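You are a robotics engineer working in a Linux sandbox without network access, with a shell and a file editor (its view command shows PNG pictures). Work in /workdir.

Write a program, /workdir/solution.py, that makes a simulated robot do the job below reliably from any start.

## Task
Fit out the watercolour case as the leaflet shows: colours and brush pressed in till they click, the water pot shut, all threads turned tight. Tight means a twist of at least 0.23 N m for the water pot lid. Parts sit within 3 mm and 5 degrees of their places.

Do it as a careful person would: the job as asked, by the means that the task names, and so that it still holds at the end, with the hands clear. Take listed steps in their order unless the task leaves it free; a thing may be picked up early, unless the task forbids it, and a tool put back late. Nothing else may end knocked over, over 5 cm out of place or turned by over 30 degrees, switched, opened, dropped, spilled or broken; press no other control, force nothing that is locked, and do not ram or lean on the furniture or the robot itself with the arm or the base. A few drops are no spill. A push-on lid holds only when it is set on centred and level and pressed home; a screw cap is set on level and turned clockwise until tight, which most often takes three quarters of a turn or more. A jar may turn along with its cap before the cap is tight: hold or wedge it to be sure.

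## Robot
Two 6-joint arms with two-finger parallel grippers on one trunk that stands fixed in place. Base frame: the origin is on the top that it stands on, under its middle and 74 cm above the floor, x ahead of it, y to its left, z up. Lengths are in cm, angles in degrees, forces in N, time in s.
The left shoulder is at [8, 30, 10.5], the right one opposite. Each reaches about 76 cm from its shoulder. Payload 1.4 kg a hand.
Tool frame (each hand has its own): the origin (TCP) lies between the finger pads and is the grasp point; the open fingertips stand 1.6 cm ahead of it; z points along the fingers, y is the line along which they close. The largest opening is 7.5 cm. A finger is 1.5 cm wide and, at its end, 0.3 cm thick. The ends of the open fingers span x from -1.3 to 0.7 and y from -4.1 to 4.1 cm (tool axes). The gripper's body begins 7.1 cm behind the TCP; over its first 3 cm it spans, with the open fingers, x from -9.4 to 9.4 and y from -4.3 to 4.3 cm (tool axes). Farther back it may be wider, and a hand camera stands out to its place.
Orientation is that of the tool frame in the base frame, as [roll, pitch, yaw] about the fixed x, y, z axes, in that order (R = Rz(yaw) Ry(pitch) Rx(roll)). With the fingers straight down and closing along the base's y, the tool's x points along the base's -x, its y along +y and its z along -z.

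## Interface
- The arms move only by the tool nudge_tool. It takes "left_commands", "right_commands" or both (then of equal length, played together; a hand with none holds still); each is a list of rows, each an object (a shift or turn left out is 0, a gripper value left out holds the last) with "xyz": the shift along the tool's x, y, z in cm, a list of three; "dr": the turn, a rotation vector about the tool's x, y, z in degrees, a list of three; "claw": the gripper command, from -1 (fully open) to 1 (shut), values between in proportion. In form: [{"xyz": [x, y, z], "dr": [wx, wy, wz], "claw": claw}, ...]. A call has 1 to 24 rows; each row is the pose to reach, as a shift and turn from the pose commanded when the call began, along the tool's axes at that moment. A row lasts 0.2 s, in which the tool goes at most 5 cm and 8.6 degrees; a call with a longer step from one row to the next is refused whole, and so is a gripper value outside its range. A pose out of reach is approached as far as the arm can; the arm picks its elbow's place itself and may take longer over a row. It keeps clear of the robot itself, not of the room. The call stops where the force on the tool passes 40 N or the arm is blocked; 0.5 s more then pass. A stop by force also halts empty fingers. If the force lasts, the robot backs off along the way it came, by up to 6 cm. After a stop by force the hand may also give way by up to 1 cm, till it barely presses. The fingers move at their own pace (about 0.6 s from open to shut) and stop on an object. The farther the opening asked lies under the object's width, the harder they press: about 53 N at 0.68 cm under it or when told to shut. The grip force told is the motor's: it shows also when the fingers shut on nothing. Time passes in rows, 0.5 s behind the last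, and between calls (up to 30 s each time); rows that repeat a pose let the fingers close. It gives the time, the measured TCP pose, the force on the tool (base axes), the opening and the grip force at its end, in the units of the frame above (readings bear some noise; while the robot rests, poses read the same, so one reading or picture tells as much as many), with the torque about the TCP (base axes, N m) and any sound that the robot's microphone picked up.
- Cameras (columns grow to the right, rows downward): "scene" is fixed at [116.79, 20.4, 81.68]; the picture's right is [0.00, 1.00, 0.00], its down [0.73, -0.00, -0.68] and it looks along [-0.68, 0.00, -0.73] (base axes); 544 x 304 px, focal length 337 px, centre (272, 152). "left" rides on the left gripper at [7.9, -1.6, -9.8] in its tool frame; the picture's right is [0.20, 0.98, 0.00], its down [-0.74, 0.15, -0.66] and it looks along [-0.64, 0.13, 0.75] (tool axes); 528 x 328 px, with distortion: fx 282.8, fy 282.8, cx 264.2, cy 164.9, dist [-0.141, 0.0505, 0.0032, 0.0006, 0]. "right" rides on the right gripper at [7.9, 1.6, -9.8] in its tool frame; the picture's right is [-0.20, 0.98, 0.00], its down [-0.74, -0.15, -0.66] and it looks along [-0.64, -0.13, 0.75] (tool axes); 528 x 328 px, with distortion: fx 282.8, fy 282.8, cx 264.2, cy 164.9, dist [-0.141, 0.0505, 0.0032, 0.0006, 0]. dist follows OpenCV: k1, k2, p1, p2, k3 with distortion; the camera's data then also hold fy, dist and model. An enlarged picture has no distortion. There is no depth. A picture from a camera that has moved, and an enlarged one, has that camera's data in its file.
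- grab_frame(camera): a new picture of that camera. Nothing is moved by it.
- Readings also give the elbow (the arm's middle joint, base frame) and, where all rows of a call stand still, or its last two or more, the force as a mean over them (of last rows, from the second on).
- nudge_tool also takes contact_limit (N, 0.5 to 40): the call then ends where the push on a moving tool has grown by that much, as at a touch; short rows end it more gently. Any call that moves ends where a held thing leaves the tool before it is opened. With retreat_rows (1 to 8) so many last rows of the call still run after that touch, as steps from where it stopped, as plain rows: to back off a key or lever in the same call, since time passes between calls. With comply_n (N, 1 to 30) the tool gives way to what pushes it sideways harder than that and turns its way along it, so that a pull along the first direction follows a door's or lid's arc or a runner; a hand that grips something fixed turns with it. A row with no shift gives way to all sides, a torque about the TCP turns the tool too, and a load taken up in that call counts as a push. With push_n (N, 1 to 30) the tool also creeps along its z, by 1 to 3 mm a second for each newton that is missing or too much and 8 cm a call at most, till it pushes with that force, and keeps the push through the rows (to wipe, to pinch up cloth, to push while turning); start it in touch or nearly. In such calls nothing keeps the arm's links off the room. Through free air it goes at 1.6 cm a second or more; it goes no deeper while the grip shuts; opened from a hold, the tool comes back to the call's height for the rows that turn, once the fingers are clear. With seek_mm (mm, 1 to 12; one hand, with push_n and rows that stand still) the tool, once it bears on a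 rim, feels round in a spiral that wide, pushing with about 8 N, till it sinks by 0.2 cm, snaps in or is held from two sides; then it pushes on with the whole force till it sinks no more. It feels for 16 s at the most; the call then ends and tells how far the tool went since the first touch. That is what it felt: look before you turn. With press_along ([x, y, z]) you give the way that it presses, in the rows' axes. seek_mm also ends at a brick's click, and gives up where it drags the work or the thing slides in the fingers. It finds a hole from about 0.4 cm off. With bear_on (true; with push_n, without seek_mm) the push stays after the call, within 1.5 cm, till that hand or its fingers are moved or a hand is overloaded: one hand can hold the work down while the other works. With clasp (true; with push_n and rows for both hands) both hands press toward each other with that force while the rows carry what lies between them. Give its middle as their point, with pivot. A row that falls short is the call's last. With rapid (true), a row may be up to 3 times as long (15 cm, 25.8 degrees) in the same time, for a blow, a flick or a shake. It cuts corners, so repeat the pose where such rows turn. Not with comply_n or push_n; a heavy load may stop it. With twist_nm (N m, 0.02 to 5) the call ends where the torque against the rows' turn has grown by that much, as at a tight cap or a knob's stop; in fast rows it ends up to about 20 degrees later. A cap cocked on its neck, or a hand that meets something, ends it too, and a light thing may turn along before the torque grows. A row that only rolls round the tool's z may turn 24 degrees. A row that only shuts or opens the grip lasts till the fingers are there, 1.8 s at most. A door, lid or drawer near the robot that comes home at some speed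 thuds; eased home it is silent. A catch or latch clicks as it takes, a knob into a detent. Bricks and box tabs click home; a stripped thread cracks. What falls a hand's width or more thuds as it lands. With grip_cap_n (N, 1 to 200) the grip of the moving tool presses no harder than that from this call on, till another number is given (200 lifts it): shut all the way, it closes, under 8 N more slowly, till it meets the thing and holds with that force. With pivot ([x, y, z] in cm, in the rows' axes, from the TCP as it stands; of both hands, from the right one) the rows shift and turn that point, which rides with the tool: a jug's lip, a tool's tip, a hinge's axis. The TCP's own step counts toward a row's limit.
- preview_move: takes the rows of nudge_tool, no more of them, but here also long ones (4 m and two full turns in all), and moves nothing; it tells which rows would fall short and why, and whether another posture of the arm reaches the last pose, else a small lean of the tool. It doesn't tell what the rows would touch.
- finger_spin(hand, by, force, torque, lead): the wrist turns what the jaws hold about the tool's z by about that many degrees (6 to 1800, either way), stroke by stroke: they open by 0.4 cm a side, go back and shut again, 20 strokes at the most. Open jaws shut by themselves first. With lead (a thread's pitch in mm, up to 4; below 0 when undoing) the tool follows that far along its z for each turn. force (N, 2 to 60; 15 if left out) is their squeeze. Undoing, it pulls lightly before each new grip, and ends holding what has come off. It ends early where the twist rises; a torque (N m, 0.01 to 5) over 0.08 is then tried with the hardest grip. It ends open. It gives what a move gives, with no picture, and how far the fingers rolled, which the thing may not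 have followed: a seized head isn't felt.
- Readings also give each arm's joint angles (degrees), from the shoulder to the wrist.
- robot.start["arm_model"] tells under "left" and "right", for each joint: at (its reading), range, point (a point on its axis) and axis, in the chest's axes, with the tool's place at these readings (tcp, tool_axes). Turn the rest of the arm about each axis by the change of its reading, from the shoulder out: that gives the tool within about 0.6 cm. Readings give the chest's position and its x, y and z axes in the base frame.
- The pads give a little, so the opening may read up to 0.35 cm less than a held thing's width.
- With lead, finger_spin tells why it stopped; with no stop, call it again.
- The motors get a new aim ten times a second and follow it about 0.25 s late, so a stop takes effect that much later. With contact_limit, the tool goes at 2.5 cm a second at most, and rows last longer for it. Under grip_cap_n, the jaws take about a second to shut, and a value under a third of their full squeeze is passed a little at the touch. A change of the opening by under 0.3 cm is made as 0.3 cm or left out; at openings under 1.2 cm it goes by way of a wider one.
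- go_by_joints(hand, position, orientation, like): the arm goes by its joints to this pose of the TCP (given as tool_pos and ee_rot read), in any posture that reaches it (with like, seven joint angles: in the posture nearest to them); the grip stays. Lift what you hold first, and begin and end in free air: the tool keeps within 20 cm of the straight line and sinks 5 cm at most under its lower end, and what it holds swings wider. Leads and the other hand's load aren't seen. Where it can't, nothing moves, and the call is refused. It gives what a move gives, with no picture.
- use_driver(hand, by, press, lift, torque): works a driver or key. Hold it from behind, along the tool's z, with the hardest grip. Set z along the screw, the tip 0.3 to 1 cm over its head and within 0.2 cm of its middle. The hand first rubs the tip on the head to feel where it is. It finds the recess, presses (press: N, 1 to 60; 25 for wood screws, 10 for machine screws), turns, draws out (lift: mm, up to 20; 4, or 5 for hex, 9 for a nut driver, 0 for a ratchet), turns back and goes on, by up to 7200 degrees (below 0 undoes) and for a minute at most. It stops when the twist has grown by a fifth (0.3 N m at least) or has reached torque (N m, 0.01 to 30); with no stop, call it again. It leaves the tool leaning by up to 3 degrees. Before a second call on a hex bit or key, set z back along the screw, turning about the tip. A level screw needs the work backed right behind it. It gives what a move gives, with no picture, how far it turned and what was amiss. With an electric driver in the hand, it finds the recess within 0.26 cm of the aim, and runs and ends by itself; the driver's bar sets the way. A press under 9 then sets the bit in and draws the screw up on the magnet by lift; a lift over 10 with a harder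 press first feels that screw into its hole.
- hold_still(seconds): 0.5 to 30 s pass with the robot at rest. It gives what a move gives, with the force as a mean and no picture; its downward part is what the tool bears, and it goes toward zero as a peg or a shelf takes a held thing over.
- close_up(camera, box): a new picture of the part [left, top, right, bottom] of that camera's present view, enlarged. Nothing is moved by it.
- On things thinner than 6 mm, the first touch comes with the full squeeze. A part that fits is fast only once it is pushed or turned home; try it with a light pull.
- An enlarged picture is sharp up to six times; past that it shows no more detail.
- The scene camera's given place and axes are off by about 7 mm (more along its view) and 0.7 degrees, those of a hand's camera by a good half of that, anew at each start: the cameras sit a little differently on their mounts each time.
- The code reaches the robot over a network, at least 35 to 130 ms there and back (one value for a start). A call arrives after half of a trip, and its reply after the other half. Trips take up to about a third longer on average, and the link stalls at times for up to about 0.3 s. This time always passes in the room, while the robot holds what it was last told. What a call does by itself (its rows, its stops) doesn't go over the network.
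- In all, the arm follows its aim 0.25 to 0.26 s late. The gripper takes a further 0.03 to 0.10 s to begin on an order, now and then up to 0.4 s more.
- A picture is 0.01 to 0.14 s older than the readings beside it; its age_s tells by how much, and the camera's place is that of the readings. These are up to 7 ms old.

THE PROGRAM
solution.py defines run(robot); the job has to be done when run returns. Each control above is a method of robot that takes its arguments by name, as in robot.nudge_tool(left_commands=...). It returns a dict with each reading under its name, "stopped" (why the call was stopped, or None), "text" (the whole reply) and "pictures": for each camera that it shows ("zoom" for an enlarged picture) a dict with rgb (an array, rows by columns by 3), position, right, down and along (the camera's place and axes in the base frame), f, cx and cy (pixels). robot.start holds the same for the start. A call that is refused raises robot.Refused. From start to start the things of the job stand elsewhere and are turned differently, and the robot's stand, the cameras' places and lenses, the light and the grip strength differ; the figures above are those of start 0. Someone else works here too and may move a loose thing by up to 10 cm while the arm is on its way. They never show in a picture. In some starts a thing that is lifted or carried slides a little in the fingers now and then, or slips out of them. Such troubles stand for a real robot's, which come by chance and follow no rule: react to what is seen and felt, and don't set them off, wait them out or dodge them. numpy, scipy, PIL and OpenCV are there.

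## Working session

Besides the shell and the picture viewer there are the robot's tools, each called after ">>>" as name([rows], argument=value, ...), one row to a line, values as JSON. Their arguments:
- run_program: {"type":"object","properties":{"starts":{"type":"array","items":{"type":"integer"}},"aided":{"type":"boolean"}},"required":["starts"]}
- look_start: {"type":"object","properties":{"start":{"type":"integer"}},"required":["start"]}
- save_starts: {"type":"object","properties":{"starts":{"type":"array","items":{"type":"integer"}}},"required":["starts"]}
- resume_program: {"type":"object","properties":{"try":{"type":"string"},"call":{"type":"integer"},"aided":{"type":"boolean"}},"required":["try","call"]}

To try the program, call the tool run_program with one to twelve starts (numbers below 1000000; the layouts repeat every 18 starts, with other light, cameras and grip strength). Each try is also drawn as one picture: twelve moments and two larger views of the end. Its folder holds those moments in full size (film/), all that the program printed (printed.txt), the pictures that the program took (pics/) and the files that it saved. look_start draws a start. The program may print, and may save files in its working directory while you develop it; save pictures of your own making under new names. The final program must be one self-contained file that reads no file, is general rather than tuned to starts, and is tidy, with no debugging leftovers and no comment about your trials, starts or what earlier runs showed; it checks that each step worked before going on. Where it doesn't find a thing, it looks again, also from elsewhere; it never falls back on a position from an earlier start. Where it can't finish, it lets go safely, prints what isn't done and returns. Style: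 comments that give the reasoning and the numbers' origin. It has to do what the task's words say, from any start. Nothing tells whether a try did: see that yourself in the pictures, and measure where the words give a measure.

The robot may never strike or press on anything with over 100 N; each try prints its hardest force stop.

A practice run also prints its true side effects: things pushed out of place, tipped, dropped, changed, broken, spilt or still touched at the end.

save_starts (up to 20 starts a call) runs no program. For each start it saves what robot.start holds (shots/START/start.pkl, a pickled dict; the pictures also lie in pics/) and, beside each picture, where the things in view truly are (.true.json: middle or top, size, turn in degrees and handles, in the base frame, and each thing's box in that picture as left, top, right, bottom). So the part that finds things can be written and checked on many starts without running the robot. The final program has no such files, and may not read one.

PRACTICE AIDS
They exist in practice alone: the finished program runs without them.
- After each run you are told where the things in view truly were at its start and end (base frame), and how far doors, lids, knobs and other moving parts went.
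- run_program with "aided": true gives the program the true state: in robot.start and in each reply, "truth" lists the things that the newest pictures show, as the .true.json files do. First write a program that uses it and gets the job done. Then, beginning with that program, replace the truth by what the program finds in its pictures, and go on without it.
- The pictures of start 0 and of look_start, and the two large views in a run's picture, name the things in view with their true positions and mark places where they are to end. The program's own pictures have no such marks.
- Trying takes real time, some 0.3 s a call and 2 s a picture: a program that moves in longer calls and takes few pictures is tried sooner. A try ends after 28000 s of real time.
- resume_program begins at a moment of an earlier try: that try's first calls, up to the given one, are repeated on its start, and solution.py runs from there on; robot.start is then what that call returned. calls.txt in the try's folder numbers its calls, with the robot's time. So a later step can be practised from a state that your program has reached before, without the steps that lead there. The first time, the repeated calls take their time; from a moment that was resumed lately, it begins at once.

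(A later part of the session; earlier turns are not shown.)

```bash
cd /workdir && cat src/e_plan.py src/f_hand.py
```

```text
# ======================================================================================
# Keeping clear: the robot keeps its arms off itself, but not off the room.
# ======================================================================================

CAMERA_IN_TOOL = {side: np.array([7.85, 1.6 * sign, -9.75]) for side, sign in MIRROR.items()}
# Balls (x, thickness, z, radius) along the two edges of a finger, from pictures of the hand: it
# is a flat triangle, straight on the camera's side and spreading to x = -9.4 on the other.
FINGER = np.array([[0.45, 0.15, 1.3, 0.2], [0.45, 0.25, 0.3, 0.3], [0.4, 0.35, -0.8, 0.4],
                   [0.3, 0.55, -2.2, 0.6], [0.0, 0.9, -4.0, 1.0], [-0.3, 1.2, -6.0, 1.3],
                   [-0.3, 0.15, 1.3, 0.2], [-0.9, 0.25, 0.3, 0.3], [-1.5, 0.35, -0.8, 0.4],
                   [-2.4, 0.55, -2.2, 0.6], [-4.2, 0.9, -4.0, 1.0], [-6.0, 1.2, -5.8, 1.3],
                   [-8.2, 1.2, -6.5, 1.3]])
RAIL = np.array([[x, y, -8.5, 1.4] for x in (-7.5, -4, -0.5) for y in (-2.9, 2.9)])
MOTOR = np.array([[-4.4, 0, z, 3.2] for z in (-11, -14, -17, -20)])
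# The robot's own fixed parts: the mast between the arms, and each arm's column and foot plate.
MAST = solid(pose(), (0, 0, 10), (0, 0, 10), 5.5)
COLUMNS = {side: [solid(pose(), (*at[:2], 7), (0, 0, 7), 6.0),
                  solid(pose(), (*at[:2], 1), (*FOOT_PLATE / 2, 1))] for side, at in WAIST.items()}


def hand_balls(side, opening):
    """Balls in the tool frame that cover a hand; the twelve at the fingers' ends come first."""
    fingers = np.concatenate([(FINGER + [0, opening / 2, 0, 0]) * [1, s, 1, 1] for s in (1, -1)])
    fingers = fingers[np.argsort(fingers[:, 2] < -1, kind="stable")]
    camera = CAMERA_IN_TOOL[side]
    stalk = [[*(camera + k * (np.array([-2, 0, -13]) - camera)), r]
             for k, r in ((0, 1.6), (0.35, 1.0), (0.65, 1.0))]
    return np.concatenate([fingers, RAIL, MOTOR, stalk])


def arm_balls(base, q, balls):
    """Centres and radii of the hand's balls, then of nine along the arm, in the base frame."""
    shoulder, elbow, wrist, T = links(base, q)
    along = [elbow + k * (wrist - elbow) for k in (1, 0.8, 0.6, 0.4, 0.2, 0)]
    along += [shoulder + k * (elbow - shoulder) for k in (0.8, 0.6, 0.4)]
    return (np.concatenate([carry(T, balls[:, :3]), np.stack(along, -2)], -2),
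            np.r_[balls[:, 3], 4.2, 4, 4, 4.5, 5, 5, 4, 4, 4])


def distance(points, obstacle):
    to_box, half, radius, margin = obstacle
    d = np.abs(carry(to_box, points)) - half
    across = np.hypot(np.maximum(d[..., 0], 0), np.maximum(d[..., 1], 0)) - radius
    across += np.minimum(np.maximum(d[..., 0], d[..., 1]), 0)
    return (np.hypot(np.maximum(across, 0), np.maximum(d[..., 2], 0))
            + np.minimum(np.maximum(across, d[..., 2]), 0) - margin)


class Space:
    """What one arm, with a given opening and load, has to keep clear of."""

    def __init__(self, hand, opening, obstacles, other, load=None):
        self.side, self.base, self.obstacles = hand.side, hand.base, obstacles
        self.other_arm = other and arm_balls(other.base, other.q, hand_balls(other.side, other.opening))
        self.balls = hand_balls(hand.side, opening)
        self.fine = 12  # the balls that do the work, and so may come close
        if load is not None:
            self.balls, self.fine = np.concatenate([load, self.balls]), 12 + len(load)

    def gaps(self, q):
        """For each posture, the clearance of the fingertips with the load, and of the rest."""
        q = np.atleast_2d(q)
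        result = np.full((2, len(q)), -99.0)
        valid = np.flatnonzero(leeway(q) >= 0)
        for part in np.array_split(valid, len(valid) // 500 + 1) if len(valid) else ():
            points, radii = arm_balls(self.base, q[part], self.balls)
            gap = points[..., 2].copy()
            for obstacle in self.obstacles + [MAST]:
                gap = np.minimum(gap, distance(points, obstacle))
            for side, column in COLUMNS.items():
                n = len(self.balls) if side == self.side else len(radii)
                for obstacle in column:
                    gap[:, :n] = np.minimum(gap[:, :n], distance(points[:, :n], obstacle))
            # Its own upper arm is in the way of the hand when the arm is folded.
            n = len(self.balls)
            own = norm(points[:, :n, None] - points[:, None, -3:], axis=-1).min(-1) - 3.5
            gap[:, :n] = np.minimum(gap[:, :n], own)
            if self.other_arm and norm(points[:, ::4, None] - self.other_arm[0][::3], axis=-1).min() < 30:
                centres, sizes = self.other_arm
                gap = np.minimum(gap, (norm(points[:, :, None] - centres, axis=-1) - sizes).min(-1))
            gap -= radii
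            result[:, part] = gap[:, :self.fine].min(1), gap[:, self.fine:].min(1)
        return result

    def gap(self, q):
        return self.gaps(q).min(0)

    def dense(self, corners):
        """A way through these postures, in steps of 3 degrees at the most."""
        way = [corners[0][None]]
        for a, b in zip(corners, corners[1:]):
            way.append(np.linspace(a, b, int(np.abs(b - a).max() / 3) + 2)[1:])
        return np.concatenate(way)

    def route(self, start, goal, margin):
        """A way between two postures that keeps the margin. Where an end of it lies closer to
        something than that, the way has to draw off from there steadily."""
        ends = np.array([start, goal])
        tips, end_gaps = forward(self.base, ends)[:, :3, 3], self.gaps(ends)

        def clear(way):
            away = norm(forward(self.base, way)[:, None, :3, 3] - tips, axis=-1)
            need = (end_gaps[:, None] - 0.3 + 0.15 * away).min(-1)
            return (self.gaps(way) >= np.minimum(need, margin)).all()

        straight = self.dense([start, goal])
        arch = np.sin(np.linspace(0, np.pi, len(straight)))[:, None] ** 0.7 * UP
        for height in (0, 2, 4, 7, 11):
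            way = inverse(self.base, shifted(forward(self.base, straight), height * arch))
            way = straight if height == 0 else self.dense(way) if way[:, 2].min() > min(*ends[:, 2], 45) - 1 else None
            if way is not None and clear(way):
                return way
        # Else two trees of postures grow toward each other. They stay between the waist angles
        # of the ends, give or take 12 degrees, and fold the arm rather than stretch it, since
        # furniture beside the table is not known.
        low = np.maximum(np.minimum(*ends) - [12, 50, 30, 60, 30, 60], LOWEST + 4)
        high = np.minimum(np.maximum(*ends) + [12, 5, 40, 30, 30, 60], HIGHEST - 4)
        rng = np.random.default_rng(0)
        trees, weight = ([[start]], [[goal]]), np.array([1, 1, 1, 0.6, 0.5, 0.3])

        def grow(tree, toward, step):
            branch = tree[norm((np.array([b[-1] for b in tree]) - toward) * weight, axis=1).argmin()]
            move = toward - branch[-1]
            new = branch[-1] + move * min(1, step / max(norm(move * weight), 1e-6))
            if clear(self.dense([branch[-1], new])):
                tree.append(branch + [new])
                return True
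            return False

        for turn in range(1500):
            one, other = trees[turn % 2], trees[1 - turn % 2]
            if grow(one, rng.uniform(low, high), rng.uniform(8, 30)) and grow(other, one[-1][-1], 999):
                corners, way = trees[0][-1] + trees[1][-1][-2::-1], [start]
                while len(corners) > 1:
                    far = next(k for k in range(len(corners) - 1, 0, -1)
                               if k == 1 or clear(self.dense([corners[0], corners[k]])))
                    corners = corners[far:]
                    way.append(corners[0])
                return self.dense(way)
        raise Trouble("no clear way for the arm")


# ======================================================================================
# Moving a hand. The joints stop short of their aim by their friction, and the motors' readings
# are off by some degrees; both are learnt while the program runs.
# ======================================================================================

def plain(values):
    return [float(v) for v in values]


# What sets the true arm apart from its readings, with the likely values and their spreads: each
# joint's zero, the sag of four joints under gravity, each joint's play, the camera's mount (shift
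# and turn), and the stand (height, roll, pitch). The waist's zero only turns the whole map.
ZERO, SAG, PLAY, MOUNT, STAND = (slice(a, b) for a, b in itertools.pairwise((0, 6, 10, 16, 22, 25)))
LIKELY = np.r_[[0] * 6, [0.3] * 4, -0.14, -0.06, -0.02, -0.11, -0.14, -0.1, [0] * 9]
SPREAD = np.r_[0, [2.5] * 5, [0.6] * 4, [0.1] * 6, [0.35] * 3, [0.5] * 3, 0.4, 0.7, 0.7]
HOME = np.array([0.0, 25, 75, 80, 0, 0])  # the posture that the arms start in
STIFFNESS = np.radians([80, 80, 80, 10, 10, 10])  # N m for a degree of each joint, from touches


def gravity_levers(q):
    """The weight's torque on shoulder, elbow, wrist pitch and wrist yaw, scaled to about 1."""
    shoulder, elbow, wrist, T = links(pose(), q)
    hand, out = carry(T, [-4.4, 0, -11]), heading(q[..., 0])
    s, e, w, h = ((p * out).sum(-1) for p in (shoulder, elbow, wrist, hand))
    return np.stack([(h + 0.7 * w + 1.2 * e - 2.9 * s) / 100, (h + 0.7 * w - 1.7 * e) / 50, (h - w) / 12,
                     ((hand - wrist) * np.cross(UP, out)).sum(-1) / 6], -1)


def joint_errors(errors, read, sense):
    """True less read joint angles; sense tells which way each joint has moved last."""
    result = errors[ZERO] + errors[PLAY] * sense + 0 * read
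    result[..., 1:5] += errors[SAG] * gravity_levers(read)
    return result


def true_base(errors, side):
    """Where the arm with these errors has to stand for its TCP to be read right in the home
    posture, as it is on this robot."""
    height, roll, pitch = errors[STAND]
    base = pose(p=WAIST[side]) @ twist([0, 0, height, roll, pitch, 0])
    off = forward(base, HOME + joint_errors(errors, HOME, 0)) - forward(pose(p=WAIST[side]), HOME)
    return shifted(base, -off[:3, 3] * [1, 1, 0])


class Link:
    """The robot's controls. Any reply may bring sounds, and brings the readings of both hands."""

    def __init__(self, robot):
        self.robot, self.start, self.heard, self.hands = robot, robot.start, [], []

    def __getattr__(self, control):
        def call(**arguments):
            try:
                reply = getattr(self.robot, control)(**arguments)
            except self.robot.Refused as refusal:
                raise Trouble(f"the robot refused: {refusal}")
            self.heard += [line for line in reply["text"].splitlines() if line.startswith("heard")]
            for hand in self.hands:
                if hand.side + "_joint angles" in reply:
                    hand.take(reply)
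            return reply
        return call


class Hand:
    def __init__(self, robot, side):
        self.robot, self.side = robot, side
        self.errors, self.nominal = LIKELY.copy(), pose(p=WAIST[side])
        self.frame = np.eye(4)  # from this arm's map to the one in use
        # How far each joint trails its aim when it has moved up, and down.
        self.lag = np.array([[0.4, 1.05, 0.9, 1.3, 1.1, 0.95], [0.4, 1.4, 1.2, 1.3, 1.1, 0.95]])
        self.aim, self.read, self.sense = None, None, np.zeros(6)
        self.take(robot.start)
        robot.hands.append(self)
        self.mount = inv(self.read_pose) @ View(robot.start["pictures"][side]).T
        self.grip = 1 - self.opening / 3.75

    def take(self, reply):
        """Note the readings of a reply."""
        self.reply, before = reply, self.read
        turn = Rotation.from_euler("xyz", reply[self.side + "_ee_rot"], degrees=True).as_matrix()
        self.read_pose = pose(turn, reply[self.side + "_tool_pos"])
        j, s = reply[self.side + "_joint angles"], MIRROR[self.side]
        self.read = np.array([s * j[0], j[1], j[3], j[4], s * (j[5] - 90), s * j[6]])
        fine = inverse(self.nominal, self.read_pose)  # the pose is told with more digits
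        if np.abs(fine - self.read).max() < 0.2:
            self.read = fine
        if before is not None:
            self.sense = np.clip(self.sense + (self.read - before) / 0.12, -1, 1)
        self.opening = reply[self.side + "_gripper_width"]

    @property
    def base(self):
        return self.frame @ true_base(self.errors, self.side)

    @property
    def q(self):
        """The true joint angles."""
        return self.read + joint_errors(self.errors, self.read, self.sense)

    @property
    def pose(self):
        return forward(self.base, self.q)

    def camera(self, errors, read, sense):
        true = read + joint_errors(errors, read, sense)
        return forward(self.frame @ true_base(errors, self.side), true) @ self.mount @ twist(errors[MOUNT])

    def fit(self, sights, split):
        """The errors with which these sights of the case (readings, senses, its pose in the camera's
        frame) agree best, if it was moved before the one numbered split. Gives the misfit, split,
        the errors, and the case's first and last pose."""
        read, sense, seen = (np.array(column) for column in zip(*sights))
        ends = (self.camera(self.errors, read, sense) @ seen)[[0, -1]]
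        ends, count = level(ends[:, 0, 3], ends[:, 1, 3], 0, yaw_of(ends)), len(LIKELY)

        def unpack(x):
            dx, dy, turn = x[count:].reshape(2, 3).T
            cases = (ends @ level(dx, dy, 0, turn))[(np.arange(len(sights)) >= split).astype(int)]
            return LIKELY + SPREAD * x[:count], cases

        def misses(x):
            errors, cases = unpack(x)
            off = untwist(inv(cases) @ self.camera(errors, read, sense) @ seen)
            return np.r_[x[:count], x[count:] / 100, (off / [0.1, 0.1, 0.1, 0.25, 0.25, 0.25]).ravel()]  # a picture's scatter

        result = least_squares(misses, np.zeros(count + 6), loss="soft_l1")
        errors, cases = unpack(result.x)
        return result.cost + 8 * (split > 0), split, errors, cases[0], cases[-1]

    def look(self):
        """A picture, with the camera's true pose."""
        view = View(self.robot.grab_frame(camera=self.side)["pictures"][self.side])
        view.T = self.camera(self.errors, self.read, self.sense)
        return view

    def anchor(self):
        """Rows count from the commanded pose, which can't be read: set it to a known one. The robot
        refuses that close to its other hand; the readings then have to do, till learn finds them off."""
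        T = self.read_pose
        angles = Rotation.from_matrix(T[:3, :3]).as_euler("xyz", degrees=True)
        with contextlib.suppress(Trouble):
            self.robot.go_by_joints(hand=self.side, position=plain(T[:3, 3]), orientation=plain(angles),
                                    like=plain(self.reply[self.side + "_joint angles"]))
        self.aim = T

    def command(self, aims, **options):
        """Command the motors to these angles in turn; tells why it stopped, if it did."""
        if self.aim is None:
            self.anchor()
        poses, way = forward(self.nominal, np.clip(aims, LOWEST + 0.3, HIGHEST - 0.3)), []
        for a, b in zip([self.aim, *poses], poses):
            step = untwist(inv(a) @ b)
            count = int(max(norm(step[:3]) / 4.9, norm(step[3:]) / 8.4)) + 1  # a row's limits
            way += list(between(a, b, np.arange(1, count + 1) / count))
        for k in range(0, len(way), 24):
            part = way[k:k + 24]
            rows = [{"xyz": plain(s[:3]), "dr": plain(s[3:]), "claw": float(np.clip(self.grip, -1, 1))}
                    for s in untwist(inv(self.aim) @ np.array(part))]
            stopped = self.robot.nudge_tool(**{self.side + "_commands": rows}, **options)["stopped"]
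            self.aim = None if stopped else part[-1]
            if stopped:
                return stopped
        return None

    @property
    def aims(self):
        """The angles that the motors are commanded to."""
        if self.aim is None:
            self.anchor()
        aims = inverse(self.nominal, self.aim)
        return self.read if np.isnan(aims).any() else aims

    def lags(self, q):
        """The same in this posture: the shoulder's friction grows with the weight that it bears."""
        return self.lag * [1, 0.3 + 1.17 * abs(gravity_levers(q)[0]), 1, 1, 1, 1]

    def follow(self, way, pace=1.0, press=0.0, **options):
        """Move through these true postures, each joint led by its lag and its play; with press,
        bear down with that force (N) on the way."""
        way = np.concatenate([self.q[None], np.atleast_2d(way)])
        poses = forward(self.base, way)
        steps = untwist(inv(poses[:-1]) @ poses[1:])
        rows = np.max([norm(steps[:, :3], axis=1) / 3.6, norm(steps[:, 3:], axis=1) / 6.5, np.abs(np.diff(way, axis=0)).max(1) / 8], axis=0)
        # The real joints differ from the model's by the base's shift, most of all at a stretch. If that
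        # difference changes by over 0.7 degrees a row, the hand strays from its readings by centimetres.
        drift = np.nan_to_num(np.abs(np.diff(inverse(self.nominal, poses) - way, axis=0)), nan=1.5).max(1)
        rows = np.r_[0, np.cumsum(np.maximum(rows / pace, drift / 0.4) + 1e-6)]
        marks = np.linspace(0, rows[-1], int(rows[-1]) + 2)[1:]
        at, sense, moved, aims = self.q, self.sense, np.zeros(6, bool), []
        for q in np.stack([np.interp(marks, rows, joint) for joint in way.T], -1):
            moves = np.abs(q - at) > 0.08
            sense, at, moved = np.where(moves, np.sign(q - at), sense), np.where(moves, q, at), moved | moves
            wanted = q - joint_errors(self.errors, q - joint_errors(self.errors, q, sense), sense)
            # A joint that is to stay is aimed at the middle of its friction, where it won't creep.
            up, down = self.lags(q)
            aims.append(wanted + np.where(moved, np.where(sense > 0, up, -down), (up - down) / 2))
            if press:
                aims[-1] += self.strain(q, -press * UP)
        stopped = self.command(np.array(aims + aims[-1:]), **options)
        self.sense = np.where(moved, sense, self.sense)
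        self.miss = np.where(moved, wanted - self.read, 0)
        return stopped

    def learn(self):
        """After a move through free air, take in by how much the joints missed. Near its own body
        and at full stretch the robot departs from the command and takes long to come to rest; that
        says nothing about friction, and the commanded pose is then unknown."""
        if np.abs(self.miss).max() > 1.6:
            self.robot.hold_still(seconds=2)
            self.aim = None
        elif 35 < self.read[2] < 130:
            miss = 0.5 * np.clip(self.miss, -0.5, 0.5)
            self.lag = np.clip(self.lag + [miss * (self.sense > 0), -miss * (self.sense < 0)], 0.1, 2.5)

    def room(self, Q):
        """How far postures are from the joints' ends, and from an elbow so straight that it is unsteady."""
        real = inverse(self.nominal, forward(self.base, Q))
        return np.minimum(leeway(Q), np.nan_to_num(np.minimum(Q, real)[..., 2]) - 22)

    def reaches(self, poses):
        """Whether the robot would let the tool go through these poses."""
        Q = inverse(self.base, poses)
        aims = forward(self.nominal, Q - joint_errors(self.errors, Q, 0))
        if self.aim is None:
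            self.anchor()
        rows = [{"xyz": plain(s[:3]), "dr": plain(s[3:])} for s in untwist(inv(self.aim) @ aims)]
        return "every row is in reach" in self.robot.preview_move(**{self.side + "_commands": rows})["text"]

    def line(self, goal):
        """The postures on the TCP's straight way to a pose."""
        step = untwist(inv(self.pose) @ goal)
        count = int(max(norm(step[:3]), norm(step[3:]) / 3)) + 1
        way = inverse(self.base, between(self.pose, goal, np.arange(1, count + 1) / count))
        if leeway(way).min() < 0:
            raise Trouble("the way leaves the arm's reach")
        return way

    def move(self, goal, pace=0.5):
        """Go straight to a pose, through free air."""
        if self.follow(self.line(goal), pace):
            raise Trouble("the hand met something: " + self.reply["stopped"])
        self.learn()

    def settle(self, goal, within=0.1):
        """The same, and again until the TCP is that near; tells how near it got. A joint that sticks
        may then jump by a degree or two, so each further try asks for less."""
        for slack in (1, 1, 1.3, 2, 3, 3):
            self.move(goal)
            if norm(self.pose[:3, 3] - goal[:3, 3]) < slack * within:
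                break
        return norm(self.pose[:3, 3] - goal[:3, 3])

    def strain(self, q, forces):
        """A joint is a spring: how far past its place it is to be aimed for a force (N, base axes)."""
        return np.degrees(forces @ jacobian(self.base, q)[:3]) / 100 / STIFFNESS

    def bear(self, forces):
        """With the tool on something, exert these forces in turn, over and above the joints' friction."""
        beyond = self.strain(self.q, np.array(forces))
        return self.command(self.read + beyond + np.clip(beyond / 0.3, -1, 1) * self.lags(self.q).mean(0))

    def relax(self):
        """Stop pressing."""
        self.command(self.read + (self.lag[:1] - self.lag[1:]) / 2)

    def set_opening(self, opening, **options):
        self.grip = 1 - opening / 3.75
        self.command([self.aims], **options)
```

```bash
cd /workdir && cat src/g_world.py
```

```text
# ======================================================================================
# Knowing where things are
# ======================================================================================

TUCKED = np.array([0, -20, 108, 80, 0, 0])  # a posture with the hand 18 cm out from the waist and as high


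class World:
    """The robot's hands, and the poses of the things by their names."""

    def __init__(self, robot):
        self.robot = Link(robot)
        self.hands = {side: Hand(self.robot, side) for side in MIRROR}
        self.hand, self.other = self.hands.values()
        self.things, self.doubts, self.lost_at = {}, {}, {}
        self.brush_height = REST_HEIGHT  # till it has been taken off its rest
        self.round = ["lid", "pot"]  # till they make up the shut pot
        self.seated = set()  # what is in its place in the case
        self.held, self.in_hand = None, None  # the name of what the hand holds, and its pose in the tool frame
        self.view, self.seen = None, set()  # the hand's last picture, and the parts in it
        self.scene_error, self.table = np.eye(4), None

    # ---------------------------------------------------------------- moving about

    @contextlib.contextmanager
    def other_hand(self):
        """Work with the other hand for a while."""
        self.hand, self.other, held, self.held = self.other, self.hand, self.held, None
        try:
            yield self.hand
        finally:
            self.hand, self.other, self.held = self.other, self.hand, held

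    def space(self, opening=None, without=(), loaded=True):
        obstacles = [s for name, T in self.things.items() if name not in without for s in solids_of(name, T)]
        load = None
        if self.held and loaded:
            load = balls_of(self.held)
            load[:, :3] = carry(self.in_hand, load[:, :3])
        return Space(self.hand, self.hand.opening if opening is None else opening, obstacles,
                     None if "other arm" in without else self.other, load)

    def travel(self, q, margin=2.0):
        """Go to a posture by a clear way."""
        if leeway(q) < 0:
            raise Trouble("a place is out of the arm's reach")
        if self.hand.follow(self.space().route(self.hand.q, q, margin)):
            raise Trouble("the arm was stopped: " + self.hand.reply["stopped"])
        self.hand.learn()

    def tuck(self):
        """Fold the arm up, and turn it off the case if it is near."""
        hand = self.hand
        Q = TUCKED + np.outer(np.arange(-110, 111, 10), np.eye(6)[0])
        beside = self.things["case"][:3, 3] + [0, -10 * np.sign(WAIST[hand.side][1]), 0]
        away = norm((forward(hand.base, Q)[:, :3, 3] - beside)[:, :2], axis=1)
        cost = 0.1 * np.abs(Q[:, 0] - hand.q[0]) + 10 * np.maximum(4 - self.space().gap(Q), 0) - np.minimum(away, 32)
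        self.travel(Q[cost.argmin()], 3.0)

    def lookouts(self, point, distances, margin):
        """Clear postures that have the point in the camera's view, and how slantwise (degrees)."""
        hand = self.hand
        a, t, d = grid(np.arange(-100, 101, 25), [-20, 0, 15, 30, 45], distances)
        turn, tilt, roll, distance = np.c_[[a, t, 0 * a, d], grid([-15, 0, 15], [30, 45, 60], [-90, -60, 60, 90], distances)]
        T = tool(np.zeros(3), bearing(point - WAIST[hand.side]) + turn, tilt, roll)
        # This line of sight passes over the fingertips and lies in the picture's upper half.
        sight = np.array([-0.39, -0.1 * MIRROR[hand.side], 0.92])
        T[:, :3, 3] = point - (T[:, :3, :3] @ (CAMERA_IN_TOOL[hand.side] + distance[:, None] * sight)[..., None])[..., 0]
        Q, slant = inverse(hand.base, T), np.degrees(np.arccos(-(T[:, :3, :3] @ sight)[:, 2]))
        good = (hand.room(Q) > 6) & (self.space().gap(Q) > margin)
        return Q[good], slant[good]

    def face(self, point, distances=(20, 26, 32), avoid=()):
        """Go to a handy posture, unlike those to avoid, that has a point in view; tells whether there is one."""
        for margin, reach in ((2.5, distances), (1.0, (*distances, 38, 46))):
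            Q, slant = self.lookouts(point, reach, margin)
            if len(Q):
                eyes = carry(forward(self.hand.base, Q), CAMERA_IN_TOOL[self.hand.side])
                cost = np.abs(slant - 20) + 0.1 * norm(Q - self.hand.q, axis=1) + norm(eyes - point, axis=1)
                for q in avoid:
                    cost += np.maximum(60 - norm(Q - q, axis=1), 0)
                self.travel(Q[cost.argmin()])
                return True
        return False

    # ---------------------------------------------------------------- looking

    def hidden_from(self, view):
        """A test whether a point is out of the view's sight, or in a place where no loose part
        can be: the leaflet and the case's wells carry pictures of the parts."""
        screen, board = (solids_of(name, self.things[name])[0] for name in ("leaflet", "case"))

        def hidden(point):
            sight = np.linspace(point, view.eye, int(min(norm(view.eye - point), 200)) + 2)
            return (distance(sight, screen).min() < -1 or distance(point * [1, 1, 0], board) < 0.3
                    or norm(point - WAIST[self.hand.side]) > 90)
        return hidden

    def lost_on_case(self, view):
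        """The lost parts that a view shows on the case. Only their size in a near picture tells the
        blocks' height, and sets them apart from the wells' labels, which seem to lie under the table."""
        lost, board = self.lost_at.keys() - self.seated, solids_of("case", self.things["case"])[0]

        def elsewhere(point):
            return distance(point * [1, 1, 0], board) > 1.5

        found = find_blocks(view, lambda p: elsewhere(p) or norm(p - view.eye) > 38, True) if lost & set(COLOURS) else []
        found += find_brush(view, elsewhere, BRUSH_SEAT[2]) if "brush" in lost else []
        return [(name, T, misfit + 1) for name, T, misfit in found if name in lost and T[2, 3] > 0.4]

    def note(self, views):
        """Note the loose parts that the views show; gives their names."""
        found, seen = [], set()
        for view in views:
            hidden = self.hidden_from(view)
            for name, T, misfit in (find_blocks(view, hidden) + find_round(view, hidden, self.round, self.things)
                                    + find_brush(view, hidden, self.brush_height) + self.lost_on_case(view)):
                # Mistakes come with few pixels to the cm, from afar or aslant: 1 at 20 cm, 3 at 45.
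                sight = view.eye - T[:3, 3]
                if name in self.things and norm(self.things[name][:2, 3] - T[:2, 3]) < 2.1:
                    misfit = min(misfit, 0.5)  # two sightings agree on it
                found.append((misfit + 10 * norm(sight) / sight[2] / view.scale(T[:3, 3]), name, T))
        for doubt, name, T in sorted(found, key=lambda f: f[0]):
            # A sighting replaces what was known of that part and of that spot, unless it is much the poorer.
            old = [n for n in LOOSE if n in self.things and (n == name or norm(self.things[n][:2, 3] - T[:2, 3]) < 2.1)]
            if name != self.held and not {name, *old} & (seen | self.seated) and all(doubt < self.doubts.get(n, 9) + 0.7 for n in old):
                for other in old:
                    del self.things[other]
                self.things[name], self.doubts[name] = T, doubt
                seen.add(name)
        if "brush" in seen and self.brush_height:
            self.things["rest"] = upright(self.things["brush"])
        return seen

    def look(self):
        """Take a picture with the hand, and note the parts in it."""
        self.view = self.hand.look()
        self.seen = self.note([self.view])

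    def search(self, name, *instead):
        """Look for a part, till it or one of the others shows: where it was last, with the fixed
        camera, then all round with the hand."""
        def missing():
            return self.things.keys().isdisjoint({name, *instead})

        if name in self.things:
            self.lost_at[name] = self.things.pop(name)[:3, 3] * [1, 1, 0]
        near = self.lost_at.get(name, self.things["case"][:3, 3])
        far = 44 if name == "brush" else 33  # the whole of it has to be in the picture
        if name in self.lost_at and self.face(near + UP, (far - 5, far)):
            self.look()
        if missing():
            self.note(self.scene_tiles(self.scene_view()))
        # The parts lie within 50 cm of the case, in front of the leaflet.
        spots = around(self.things["case"], 48, 8)[:, :3, 3] + UP
        away = norm(spots - WAIST[self.hand.side], axis=1)
        spots = spots[(away > 12) & (away < 78) & (spots[:, 0] > 3) & (norm(spots - self.things["case"][:3, 3], axis=1) < 50)
                      & (carry(inv(self.things["leaflet"]), spots)[:, 1] < 6)
                      & (self.over_table(spots) > -14)]
        while missing() and len(spots):
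            k = norm(spots - near, axis=1).argmin()
            spot, spots = spots[k], np.delete(spots, k, 0)
            if self.face(spot, (far - 5, far)):
                self.look()
                open_view = self.view.pixels(spots)[:, 1] < 0.55 * self.view.size[1]  # the fingers hide the lower part
                spots = spots[~(self.view.shows(spots, 45) & open_view & (norm(spots - self.view.eye, axis=1) < far + 9))]
        if missing():
            raise Trouble(f"the {name} is nowhere to be seen")

    def move_case(self, T):
        for name in self.things.keys() & self.seated:
            self.things[name] = T @ inv(self.things["case"]) @ self.things[name]
        self.things["case"] = T

    def see_case(self, view):
        """Note the case's pose from a close view; tells whether that worked."""
        wells, sizes = well_colours(self.seated)
        case, score = find_case(view, self.things["case"], 1.2, 2.5, self.seated)
        anywhere, best = find_case(view, self.things["case"], 12, 30, self.seated)
        moved = best > max(score + 1, 3)
        case = anywhere if moved else self.things["case"]
        shown = view.shows(carry(case, wells), 8)
        if shown.sum() < 2:
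            return False
        fit = fit_patches(view, case, wells[shown], sizes[shown], (0.5, 0.5, 0.12, 0.3, 0.3, 2), 9 if moved else 7)
        if fit.agree.sum() < 30:
            return False
        self.move_case(fit.T)
        return True

    def look_at_case(self):
        """Find the case from above, and with the fixed camera if it is no longer there."""
        tried = []
        for _ in range(3):
            self.move_case(upright(self.things["case"]))
            if self.face(carry(self.things["case"], WELLS["pink"]), (24, 30), tried) and self.see_case(self.hand.look()):
                return
            tried.append(self.hand.q)
            case, score = find_case(self.scene_view(), self.things["case"], 20, 45, self.seated)
            if score > 2.4:
                self.move_case(case)
        raise Trouble("the case is not found")

    def see_leaflet(self):
        """Find the leaflet anew, with the hand's camera and the fixed one."""
        views = []
        if self.face(carry(self.things["leaflet"], [0, 4, 8]), (32, 40)):
            views.append(self.hand.look())
        leaflet, match = find_leaflet(views + [self.scene_view()], around(self.things["leaflet"], 6, 1, 15, 3))
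        if match > 0.4:
            self.things["leaflet"] = leaflet

    def scene_view(self, box=None):
        """The fixed camera's picture, or an enlarged part of it, with the arms marked."""
        view = View(self.robot.close_up(camera="scene", box=[int(v) for v in box])["pictures"]["zoom"] if box is not None
                    else self.robot.grab_frame(camera="scene")["pictures"]["scene"])
        view.T = self.scene_error @ view.T
        for hand in self.hands.values():
            view.block(*arm_balls(hand.base, hand.q, hand_balls(hand.side, hand.opening)))
        return view

    def scene_tiles(self, scene):
        """Enlarged pictures, at 8 pixels per cm, of what the arm can reach; they overlap."""
        size = scene.size * min(scene.scale(self.things["case"][:3, 3]) / 8, 0.6)
        counts = np.ceil((scene.size - 0.2 * size) / (0.8 * size)).astype(int)
        tiles = []
        for corner in itertools.product(*(np.linspace(0, s, n) for s, n in zip(scene.size - size, counts))):
            spots = scene.on_plane(corner + size * np.array(grid([0.2, 0.5, 0.8], [0.2, 0.5, 0.8])).T, 0)
            if ((norm(spots - WAIST[self.hand.side], axis=1) < 75) & (spots[:, 0] > 8)).any():
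                tiles.append(self.scene_view([*corner, *(corner + size)]))
        return tiles

    # ---------------------------------------------------------------- the start

    def sight_of_case(self, view, guess):
        """The case's pose in the frame of a camera that is not calibrated yet, or None. Each degree
        that it looks higher than is read distorts a slanting view by 3 %, so try several."""
        read, tries = view.T, []
        across = heading(bearing(guess[:3, 3] - view.eye) + 90)
        for nod in range(-8, 9, 2):
            view.T = twist([*view.eye, *(nod * across)]) @ pose(read[:3, :3])
            tries.append((*find_case(view, guess, 14, 30, self.seated), view.T))
        case, score, view.T = max(tries, key=lambda t: t[1])
        fit = fit_patches(view, case, *well_colours(self.seated), (1.5, 1.5, 1.5, 5, 5, 5), 9)
        # From afar only a third of the thin rims may show, but all the colours; chance gives under 1.
        return inv(view.T) @ fit.T if score * fit.share > 1.8 else None

    def calibrate(self):
        """Look at the case from postures that differ as much as they can, and fit the arm's errors
        such that all pictures agree on a case that lies on the table. Gives the pictures, and the
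        case's first and last pose in this arm's map."""
        hand, last = self.hand, self.things["case"]
        for distances, steepest in (((20, 24, 28), 48), ((22, 28, 36, 44), 62)):
            Q, slant = self.lookouts(carry(last, np.mean(list(WELLS.values()), axis=0)), distances, 3.5)
            Q, weight = Q[slant < steepest], np.array([2, 2, 2, 1, 1, 0.5])
            if len(Q) >= 20:
                break
        if len(Q) < 7:
            raise Trouble("no room to look at the case")
        chosen = [Q[norm(Q - np.median(Q, axis=0), axis=1).argmin()]]
        while len(chosen) < min(len(Q), 12):
            chosen.append(Q[norm((Q[:, None] - np.array(chosen)) * weight, axis=2).min(1).argmax()])
        sights, views, spare, chosen, split = [], [], chosen[7:], chosen[:7], 0
        while len(sights) < 7 + 2 * (split > 0) and chosen + spare and (sights or len(chosen) > 2):
            pool = chosen or spare
            self.travel(pool.pop(norm(np.array(pool) - hand.q, axis=1).argmin() if sights else 0), 3.0)
            self.robot.hold_still(seconds=0.5)  # till the errors are known, the moves can't be paced by them
            view = hand.look()
            if (case := self.sight_of_case(view, last)) is not None:
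                sights.append((hand.read, hand.sense, case))
                views.append(view)
                # Someone may move the case meanwhile: try that between any two of the pictures.
                _, split, hand.errors, first, last = min(
                    (hand.fit(sights, split) for split in range(len(sights))), key=lambda f: f[0])
        if len(sights) < 5:
            raise Trouble("the hand's camera does not find the case")
        for view, (read, sense, _) in zip(views, sights):
            view.T = hand.camera(hand.errors, read, sense)
        return views, first, last

    def survey(self):
        """Find the things with the fixed camera, then with the arm that is nearer to the case."""
        self.scene_error = np.eye(4)
        scene = self.scene_view()
        # The camera's mount is off; the foot plates show by what angle.
        right, down = np.degrees(find_foot_plates(scene) / scene.f)
        self.scene_error = scene.T @ twist([0, 0, 0, down, -right, 0]) @ inv(scene.T)
        scene.T = self.scene_error @ scene.T
        case = find_case(scene, level(35, 0), 50, 180)[0]
        self.hand, self.other = sorted(self.hands.values(), key=lambda h: norm(case[:3, 3] - WAIST[h.side]))
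        # The leaflet stands about 24 cm behind the case; only if it isn't there, search the whole table.
        leaflet, match = find_leaflet([scene], around(case @ level(5, 24), 16, 2, 30, 6))
        if match < 0.4:
            leaflet = find_leaflet([scene], around(level(35, 0), 54, 3, 180, 12))[0]
        self.things = {"case": case, "leaflet": leaflet}
        self.note(self.scene_tiles(scene))
        with self.other_hand():
            self.tuck()
        views, first, self.things["case"] = self.calibrate()
        # The fixed camera is off by more than the hand's, unless the case was moved in between.
        if norm(first[:3, 3] - case[:3, 3]) < 2.5:
            shift = pose(p=first[:3, 3] - case[:3, 3])
            self.things.update({name: shift @ T for name, T in self.things.items() if name != "case"})
            self.scene_error, scene.T = shift @ self.scene_error, shift @ scene.T
        # The arms have moved, so the fixed camera now sees other parts of the leaflet.
        self.things["leaflet"] = find_leaflet([scene, self.scene_view()], around(self.things["leaflet"], 10, 2, 18, 6))[0]
        self.note(views)
        self.outline_table()
        for name in COLOURS + ["brush"] + self.round:
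            if name not in self.things:
                with contextlib.suppress(Trouble):
                    self.search(name)
        self.outline_table()

    def over_table(self, points):
        """How far points lie inside the known part of the table."""
        return np.array([cv2.pointPolygonTest(self.table, plain(p[:2]), True) for p in points])

    def outline_table(self):
        """The table's edges are not known, but between the things that stand on it there is table."""
        corners = np.array(grid([-0.5, 0.5], [-0.5, 0.5], [0])).T
        self.table = cv2.convexHull(np.concatenate(
            [[T[:3, 3] for T in self.things.values()], carry(self.things["case"], corners * BOARD)]
            + [at + corners * [*FOOT_PLATE, 0] for at in WAIST.values()])[:, :2].astype(np.float32))
```

```bash
cd /workdir && cat src/h_job.py
```

```text
# ======================================================================================
# Taking things and setting them down
# ======================================================================================

def grasp(azimuth, tilt, height):
    """Tool poses in a thing's frame: the pads on its middle, the fingertips this high over its foot."""
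    T = tool(np.zeros(3), azimuth, tilt)
    lowest = (carry(T, FINGER[:, :3])[..., 2] - FINGER[:, 3]).min(-1)
    T[..., :3, 3] = -carry(T, [0, 0, 0.95])
    T[..., 2, 3] = height - lowest
    return T


def grasps_of(name):
    """The ways to grip a thing: tool poses in its frame, and its width between the fingers."""
    tilts = np.arange(-25, 56, 5)
    if name in COLOURS:
        # A block goes 0.5 cm into its well, and the fingertips have to stay clear of the board.
        azimuth, tilt = grid([0, 90, 180, 270], tilts)
        return grasp(azimuth, tilt, 0.9), np.where(azimuth % 180, BLOCK[0], BLOCK[1])
    if name == "brush":
        azimuth, tilt = grid([0, 180], tilts)
        return grasp(azimuth, tilt, 0.12), 0 * tilt + 2 * BRUSH_RADIUS
    azimuth, tilt = grid(np.arange(0, 360, 15), tilts)
    if name == "pot":
        return grasp(azimuth, tilt, 2.0), 0 * tilt + 2 * POT_RADIUS
    return grasp(azimuth, tilt, HEIGHTS[name] - LID_HEIGHT + 0.3), 0 * tilt + 2 * LID_RADIUS


def touches(point, azimuth, tilt, roll):
    """Tool poses in which the shut fingertips rest on a point."""
    T = tool(np.zeros(3), azimuth, tilt, roll)
    tips = carry(T, [[x, y, 1.45] for x in (-0.35, 0.55) for y in (-0.25, 0.25)])
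    T[..., :3, 3] = point - np.concatenate([tips[..., :2].mean(-2), tips[..., 2:].min(-2)], -1)
    return T


def tilt_of(T):
    return lean_of(T @ pose(FINGERS_DOWN))


class Handler(World):
    OPEN, RELEASE = 1.6, 0.7  # how much wider than a thing the fingers are to take it, and to let go
    RISE = 4.0  # the height over a grasp from which the camera sees the thing out of the fingers' shade
    # Strokes that draw a thing nearer: how far the fingertips reach past its far edge, and lengths.
    # On a block's top they slip about as easily as it slides, and it tips if they get near its front.
    HOOKS, NUDGES = ((1.5, [4, 8, 12]), (1.0, [4, 8, 12]), (0.5, [3])), ((-0.5, [1.5]), (-1.1, [1.0]))

    def __init__(self, robot):
        super().__init__(robot)
        self.width, self.refused = 0.0, []  # what the fingers read on the thing; tool poses that didn't work
        self.leaflet_moved = False

    def costs(self, poses, opening, without):
        """How awkward it is to bring the tool down to these poses; infinite where it can't be done."""
        Q = inverse(self.hand.base, np.array([poses, shifted(poses, self.RISE * UP)]))
        room = self.hand.room(Q).min(0)
        fine, coarse = np.full((2, len(poses)), -1.0)
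        space = self.space(opening, without, loaded=False)
        fine[room > 2], coarse[room > 2] = np.minimum(*(space.gaps(q[room > 2]) for q in Q))
        cost = (np.maximum(1 - room / 20, 0) ** 2 * 3 + np.maximum(1 - coarse / 3, 0) ** 2 * 4
                + np.maximum(1 - fine / 0.7, 0) * 2 + (tilt_of(poses) / 35) ** 2
                + np.maximum(Q[0, :, 2] / 20 - 6, 0) ** 2)  # an elbow folded past 120 degrees brings the hand near the body
        refused = np.zeros(len(poses), bool)
        for T in self.refused:
            refused |= (norm(poses[:, :3, 3] - T[:3, 3], axis=1) < 1) & (norm(poses[:, :3, :3] - T[:3, :3], axis=(1, 2)) < 0.3)
        return np.where((fine > 0.1) & (coarse > 0.5) & ~refused, cost, np.inf)

    def plan(self, name, goals, steepest=90):
        """The best grasp with which a thing can be taken and also set down at one of the goals."""
        G, widths = grasps_of(name)
        cost = np.full(len(G), np.inf)
        for width in set(widths):
            ways = np.flatnonzero((widths == width) & (tilt_of(G) <= steepest))
            pick = self.costs(self.things[name] @ G[ways], width + self.OPEN, [name])
            # A round thing can be set down turned any way, so the two best azimuths of each tilt will do.
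            order = np.argsort(pick)[:np.isfinite(pick).sum()]
            rank = np.tril(np.isclose(*np.meshgrid(G[ways[order], 2, 0], G[ways[order], 2, 0]))).sum(1)
            ways, pick = ways[order[rank <= 2]], pick[order[rank <= 2]]
            if len(ways):
                place = self.costs((goals @ G[ways, None]).reshape(-1, 4, 4), width + self.RELEASE, [name])
                cost[ways] = pick + 1.5 * place.reshape(len(ways), -1).min(1)
        return (G[cost.argmin()], widths[cost.argmin()]) if cost.min() < np.inf else None

    def best_goal(self, goals, steepest=90):
        """The goal that the thing in the hand is set down at most easily, if any."""
        poses = goals @ inv(self.in_hand)
        cost = self.costs(poses, self.hand.opening + self.RELEASE, [self.held]) + np.where(tilt_of(poses) > steepest + 4, np.inf, 0)
        cost += 0.02 * norm(poses[:, :3, 3] - self.hand.pose[:3, 3], axis=1)
        return cost.argmin() if cost.min() < np.inf else None

    def free_spots(self, name, radius=4.5):
        """Poses on the bare table, with that much room, where the hand can reach straight down."""
        waist = WAIST[self.hand.side] * [1, 1, 0]
        out, angle = grid(np.arange(22, 41, 3), np.arange(-110, 111, 6))
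        spots = waist + out[:, None] * heading(angle)
        spots = spots[self.over_table(spots) > 2.5]
        reach = 9.5 if name == "brush" else 0
        obstacles = self.space(without=[name]).obstacles + [MAST] + sum(COLUMNS.values(), [])
        room = np.min([distance(spots + 0.5 * UP, o) for o in obstacles], axis=0) - reach
        ease = np.minimum(room, radius + 2) - 0.1 * np.abs(norm(spots - waist, axis=1) - 31)
        chosen = []
        for k in np.argsort(-ease):
            if room[k] > min(radius, room.max() - 1) and all(norm(spots[k] - p) > 5 for p in chosen):
                chosen.append(spots[k])
        return np.array([level(x, y, 0, yaw) for x, y, _ in chosen[:8] for yaw in range(0, 360, 30)])

    def hover(self, T):
        """Go to the place above a pose; tells whether the robot will let the tool down from there."""
        over = shifted(T, self.RISE * UP)
        if leeway(inverse(self.hand.base, over)) >= 0:
            self.travel(inverse(self.hand.base, over))
            if self.hand.reaches(np.array([over, T])):
                return True
        self.refused.append(T)
        return False

    def refind(self, name):
        """Find a thing precisely, in a new picture; tells whether it is where it was thought to be."""
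        before = self.things[name]
        self.look()
        if name not in self.seen:
            view, spread = self.view, (1, 1, 0, 0, 0, 6)
            if name in COLOURS and before[2, 3] > 0.5:  # on the case it may lean on the edge of a well
                spread = (0.5, 0.5, 0.3, 12, 12, 6)
            fit = (fit_block(view, before, spread, 10) if name in COLOURS else fit_brush(view, before, spread, 10)
                   if name == "brush" else fit_round(view, before, name, spread, 10))
            self.things[name] = before
            least = 0.3 if name == "brush" else 0.5  # a third of the brush may lie outside the picture
            if fit.share < least or name in COLOURS and COLOURS[paint_of(view, fit.T).argmin()] != name:
                self.search(name)
                return False
            self.things[name] = fit.T
        # Of the poses that look alike, keep the one that the grasp was planned for.
        after = self.things[name]
        turn = yaw_of(after) - yaw_of(before)
        turn = wrap(turn, 180) if name in COLOURS else wrap(turn) if name == "brush" else 0
        self.things[name] = after @ level(0, 0, 0, yaw_of(before) + turn - yaw_of(after))
        return norm(after[:3, 3] - before[:3, 3]) < 1.2 and abs(turn) < 8

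    def approach(self, name, G):
        """Find a thing precisely and hover over the tool pose G of its frame; tells whether all is as planned."""
        top = carry(self.things[name], UP * HEIGHTS[name])
        sight = carry(self.things[name] @ G, CAMERA_IN_TOOL[self.hand.side]) + self.RISE * UP - top
        if sight[2] > 0.5 * norm(sight):
            return self.hover(self.things[name] @ G) and self.refind(name)
        # From a hand that leans far the camera only grazes the table, so look from higher up first.
        return self.face(top) and self.refind(name) and self.hover(self.things[name] @ G)

    def pick(self, name, G, width):
        hand = self.hand
        hand.grip = 1 - (width + self.OPEN) / 3.75
        if not self.approach(name, G):
            return
        T = self.things[name] @ G
        if self.costs(T[None], width + self.OPEN, [name])[0] == np.inf:
            return
        if hand.settle(shifted(T, min(HEIGHTS[name], 3.0) * UP), 0.2) > 0.6 or hand.settle(T, 0.18) > 0.6:
            self.refused.append(T)
            raise Trouble(f"the fingers don't get round the {name}")
        hand.set_opening(0)
        if not -0.45 < hand.opening - width < 0.25:
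            hand.set_opening(width + self.OPEN)
            if name == "brush" and self.things[name][2, 3] < BOARD[2]:  # one picture hardly tells whether it lies on its rest or on the table
                self.brush_height = self.things[name][2, 3] = REST_HEIGHT - self.brush_height
            raise Trouble(f"the grip missed the {name}")
        # The closing fingers have squared it and drawn it to their middle.
        off = untwist(inv(G) @ inv(self.things.pop(name)) @ hand.pose)
        self.held, self.in_hand, self.width = name, inv(G @ twist(off * [1, 0, 1, 0, 1, 0])), hand.opening
        if name == "brush":
            self.brush_height = 0.0
        self.rise()

    def rise(self, by=RISE):
        self.hand.move(shifted(self.hand.pose, by * UP))

    def let_go(self):
        name, hand = self.held, self.hand
        self.things[name], self.held = hand.pose @ self.in_hand, None
        hand.set_opening(hand.opening + 0.15 + self.RELEASE)
        self.rise()

    def still_held(self):
        """Whether the fingers still read the thing's width; if not, note where it was lost."""
        if self.held and self.hand.opening < self.width - 0.6:
            self.lost_at[self.held], self.held = self.hand.pose[:3, 3] * [1, 1, 0], None
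        return self.held is not None

    def see_load(self, view):
        """Things slide in the fingers at times."""
        name = self.held
        if not self.still_held():
            raise Trouble(f"the {name} has slipped out")
        if name == "brush":
            # The end of its red handle, the last five points of the outline, shows how far it has slid.
            fit = fit_brush(view, self.hand.pose @ self.in_hand, (0.7, 0.05, 0.1, 0, 3, 0.7), 30)
            if fit.share > 0.3 and fit.agree[-5:].sum() >= 2:
                self.in_hand = inv(self.hand.pose) @ fit.T
        else:
            in_hand, strength = find_in_hand(view, self.hand.pose, name, self.in_hand)
            if strength > 0.35:
                self.in_hand = in_hand

    def set_down(self, spots):
        """Set the thing in the hand on the table, at one of these poses. If it sits so askew that
        the hand can't bring it down level, it is set on an edge, and falls flat."""
        name, hand = self.held, self.hand
        for lean in (0, 0, 0, 10, 20, 30, 45):
            goals = (spots[:, None] @ [twist([0, 0, 2 * np.sin(np.radians(lean)), *(angle * self.in_hand[1, :3])])
                                       for angle in {lean, -lean}]).reshape(-1, 4, 4)
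            k = self.best_goal(shifted(goals, 0.4 * UP))  # the fingers may have gripped it quite low
            if k is not None and self.hover(goals[k] @ inv(self.in_hand)):
                self.look()
                self.see_load(self.view)
                if self.best_goal(shifted(goals[k:k + 1], 0.4 * UP)) is not None:
                    hand.settle(shifted(goals[k] @ inv(self.in_hand), 0.8 * UP), 0.3)
                    hand.follow(hand.line(shifted(goals[k] @ inv(self.in_hand), -0.15 * UP)), 0.15)
                    self.let_go()
                    self.things[name] = upright(self.things[name])
                    return
        raise Trouble(f"no place to set the {name} down")

    def plan_drag(self, name, strokes):
        """How to draw a thing that can't be gripped to a better place: a tool pose in which the back
        of the shut fingers lies over its far edge, and the shift. None if there is no way."""
        waist, at = WAIST[self.hand.side], self.things[name][:3, 3]
        obstacles = self.space(without=[name]).obstacles + [MAST] + sum(COLUMNS.values(), [])
        aslant, tilt, roll = grid(np.arange(-30, 31, 7.5), [0, 10, 20, 30, 36, 42, *range(48, 73, 3)], [-90, 90])
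        slope = np.tan(np.radians(79 - tilt))  # of their back: the fingers thicken by 11 degrees
        # Where there is a choice, keep off a full stretch: there the hand is up to 2 cm from its readings.
        for ease, (past, lengths) in itertools.product((8, 0), strokes if name != "brush" else ()):
            sink = np.clip(past * slope, 0, HEIGHTS[name] - 0.6)
            # Its way has to be bare, and to end nearer to where the arm works best, 35 cm out.
            length, angle = grid(lengths, bearing(at - waist) + np.arange(0, 360, 10))
            shifts = -length[:, None] * heading(angle)
            ways = at + 0.5 * UP + shifts[:, None] * np.linspace(0.25, 1, 8)[:, None]
            room = np.min([distance(ways, o) for o in obstacles], axis=0)
            gain = abs(norm((at - waist)[:2]) - 35) - np.abs(norm((at + shifts - waist)[:, :2], axis=1) - 35)
            gain += 2 * (np.minimum(room[:, -1], 4) - min(4, *(distance(at + 0.5 * UP, o) for o in obstacles)))
            fair = (room.min(1) > 2.4) & (self.over_table(at + shifts) > -1) & (gain > 0.3 * length)
            for k in np.flatnonzero(fair)[np.argsort(-gain[fair])]:
                # The point that will meet the edge lies in line with the thing's middle.
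                edge = LID_RADIUS if name in ROUND else np.abs(heading(angle[k] - yaw_of(self.things[name]))) @ BLOCK / 2
                meets = at + HEIGHTS[name] * UP + np.outer(edge + past - sink / slope, heading(angle[k]))
                tips = meets + sink[:, None] * (heading(angle[k] + aslant) / slope[:, None] - UP)
                T = touches(tips, angle[k] + aslant, tilt, roll)
                cost = self.costs(T, 0, [name]) + (aslant / 15) ** 2
                cost[self.hand.room(inverse(self.hand.base, shifted(T, self.RISE * UP))) < ease] = np.inf
                for part in (0.25, 0.5, 0.75, 1):
                    cost[cost < np.inf] += self.costs(shifted(T[cost < np.inf], part * shifts[k]), 0, [name]) / 2
                if cost.min() < np.inf:
                    return T[cost.argmin()], shifts[k]
        return None

    def drag(self, name, T, shift):
        hand, at = self.hand, self.things[name][:3, 3]
        hand.grip = 1
        if self.approach(name, inv(self.things[name]) @ T):
            T = shifted(T, self.things[name][:3, 3] - at)
            hand.settle(shifted(T, 1.6 * UP), 0.25)
            # Where the fingertips can't get far below the edge, they have to bear on it.
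            press = np.interp(carry(T, [0, 0, 1.45])[2], [0.9, 1.7], [0, 3])
            hand.follow(hand.line(T), 0.15, press)
            hand.follow(inverse(hand.base, between(T, shifted(T, shift), np.linspace(0.05, 1, 20))), 0.25, press)
            self.things[name] = shifted(self.things[name], shift)
            self.rise()

    def within_reach(self, name, strokes, without=()):
        """Whether a thing could be gripped or drawn if those others were not there."""
        things, self.things = self.things, {n: T for n, T in self.things.items() if n not in without}
        try:
            return bool(self.plan(name, self.free_spots(name)) or self.plan_drag(name, strokes))
        finally:
            self.things = things

    def ease_leaflet_back(self):
        """Slide the leaflet's near end back, by the foot of its board. It turns about a point some
        22 cm past its middle, so 6 cm there turn it by 8 degrees and shift its middle by 3 cm."""
        hand, leaflet = self.hand, self.things["leaflet"]
        end = np.sign(carry(inv(leaflet), WAIST[hand.side])[0])
        inset, aslant, tilt, roll = grid([2, 4, 6], np.arange(-90, 91, 15), [0, 10, 20, 30], [-90, 0, 90, 180])
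        starts = np.c_[end * (LEAFLET[0] / 2 - inset), 0 * inset - 2.6, 0 * inset + 1]
        T, shift = leaflet @ touches(starts, 90 + aslant, tilt, roll), 8.4 * leaflet[:3, 1]
        cost = self.costs(T, 0, []) + self.costs(shifted(T, shift), 0, ["leaflet"]) + 0.3 * inset
        hand.grip = 1
        if cost.min() == np.inf or not self.hover(T[cost.argmin()]):
            raise Trouble("the leaflet is in the way")
        hand.settle(T[cost.argmin()], 0.3)
        self.leaflet_moved = True
        self.things["leaflet"] = leaflet @ level(-22 * end, 0, 0, 8 * end) @ level(22 * end, 0)
        hand.move(shifted(T[cost.argmin()], shift), 0.2)
        hand.move(shifted(hand.pose, self.RISE * UP - 0.4 * shift))
        self.see_leaflet()

    def put_aside(self, name, away_from):
        """Move a thing to a free spot, 15 cm from that point if there is one."""
        def spots():
            spots = self.free_spots(name)
            away = norm(spots[:, :3, 3] - away_from, axis=1)
            return spots[away > min(15, away.max() - 1)]

        self.fetch(name, spots)
        self.set_down(spots())

    def bring_within_reach(self, name):
        """Do one thing toward gripping what can't be gripped now: draw it nearer, or clear the way."""
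        if plan := self.plan_drag(name, self.HOOKS):
            return self.drag(name, *plan)
        if self.face(self.things[name][:3, 3]) and not self.refind(name):
            return None  # it lies elsewhere, so plan anew
        at = self.things[name][:3, 3]
        near = {n: norm(T[:3, 3] - at) for n, T in self.things.items() if n in LOOSE and n not in {name, *self.seated}}
        near = sorted((n for n in near if near[n] < 20), key=near.get)
        movable = [n for n in near if n != "brush" and self.within_reach(n, self.HOOKS)]
        for strokes in (self.HOOKS, self.NUDGES):
            if plan := self.plan_drag(name, strokes):
                return self.drag(name, *plan)
            if movable and self.within_reach(name, strokes, near):
                return self.put_aside(next((n for n in movable if self.within_reach(name, strokes, [n])), movable[0]), at)
        if self.leaflet_moved or not self.within_reach(name, self.HOOKS + self.NUDGES, near + ["leaflet"]):
            raise Trouble(f"the {name} is out of reach")
        return self.ease_leaflet_back()

    def fetch(self, name, goals, steepest=90):
        """Get a thing into the hand such that it can be set at one of the poses that goals() gives,
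        by way of the table if need be; gives that goal's number."""
        regrips = 0
        for _ in range(14):
            if self.held:
                k = self.best_goal(goals(), steepest) if self.held == name else None
                if k is not None:
                    return k
                if (regrips := regrips + 1) > 3:
                    break
                self.set_down(self.free_spots(self.held))
            if name not in self.things:
                self.search(name)
            if plan := self.plan(name, goals(), steepest) or self.plan(name, self.free_spots(name)):
                self.pick(name, *plan)
            else:
                self.bring_within_reach(name)
        raise Trouble(f"the {name} can't be taken")
```

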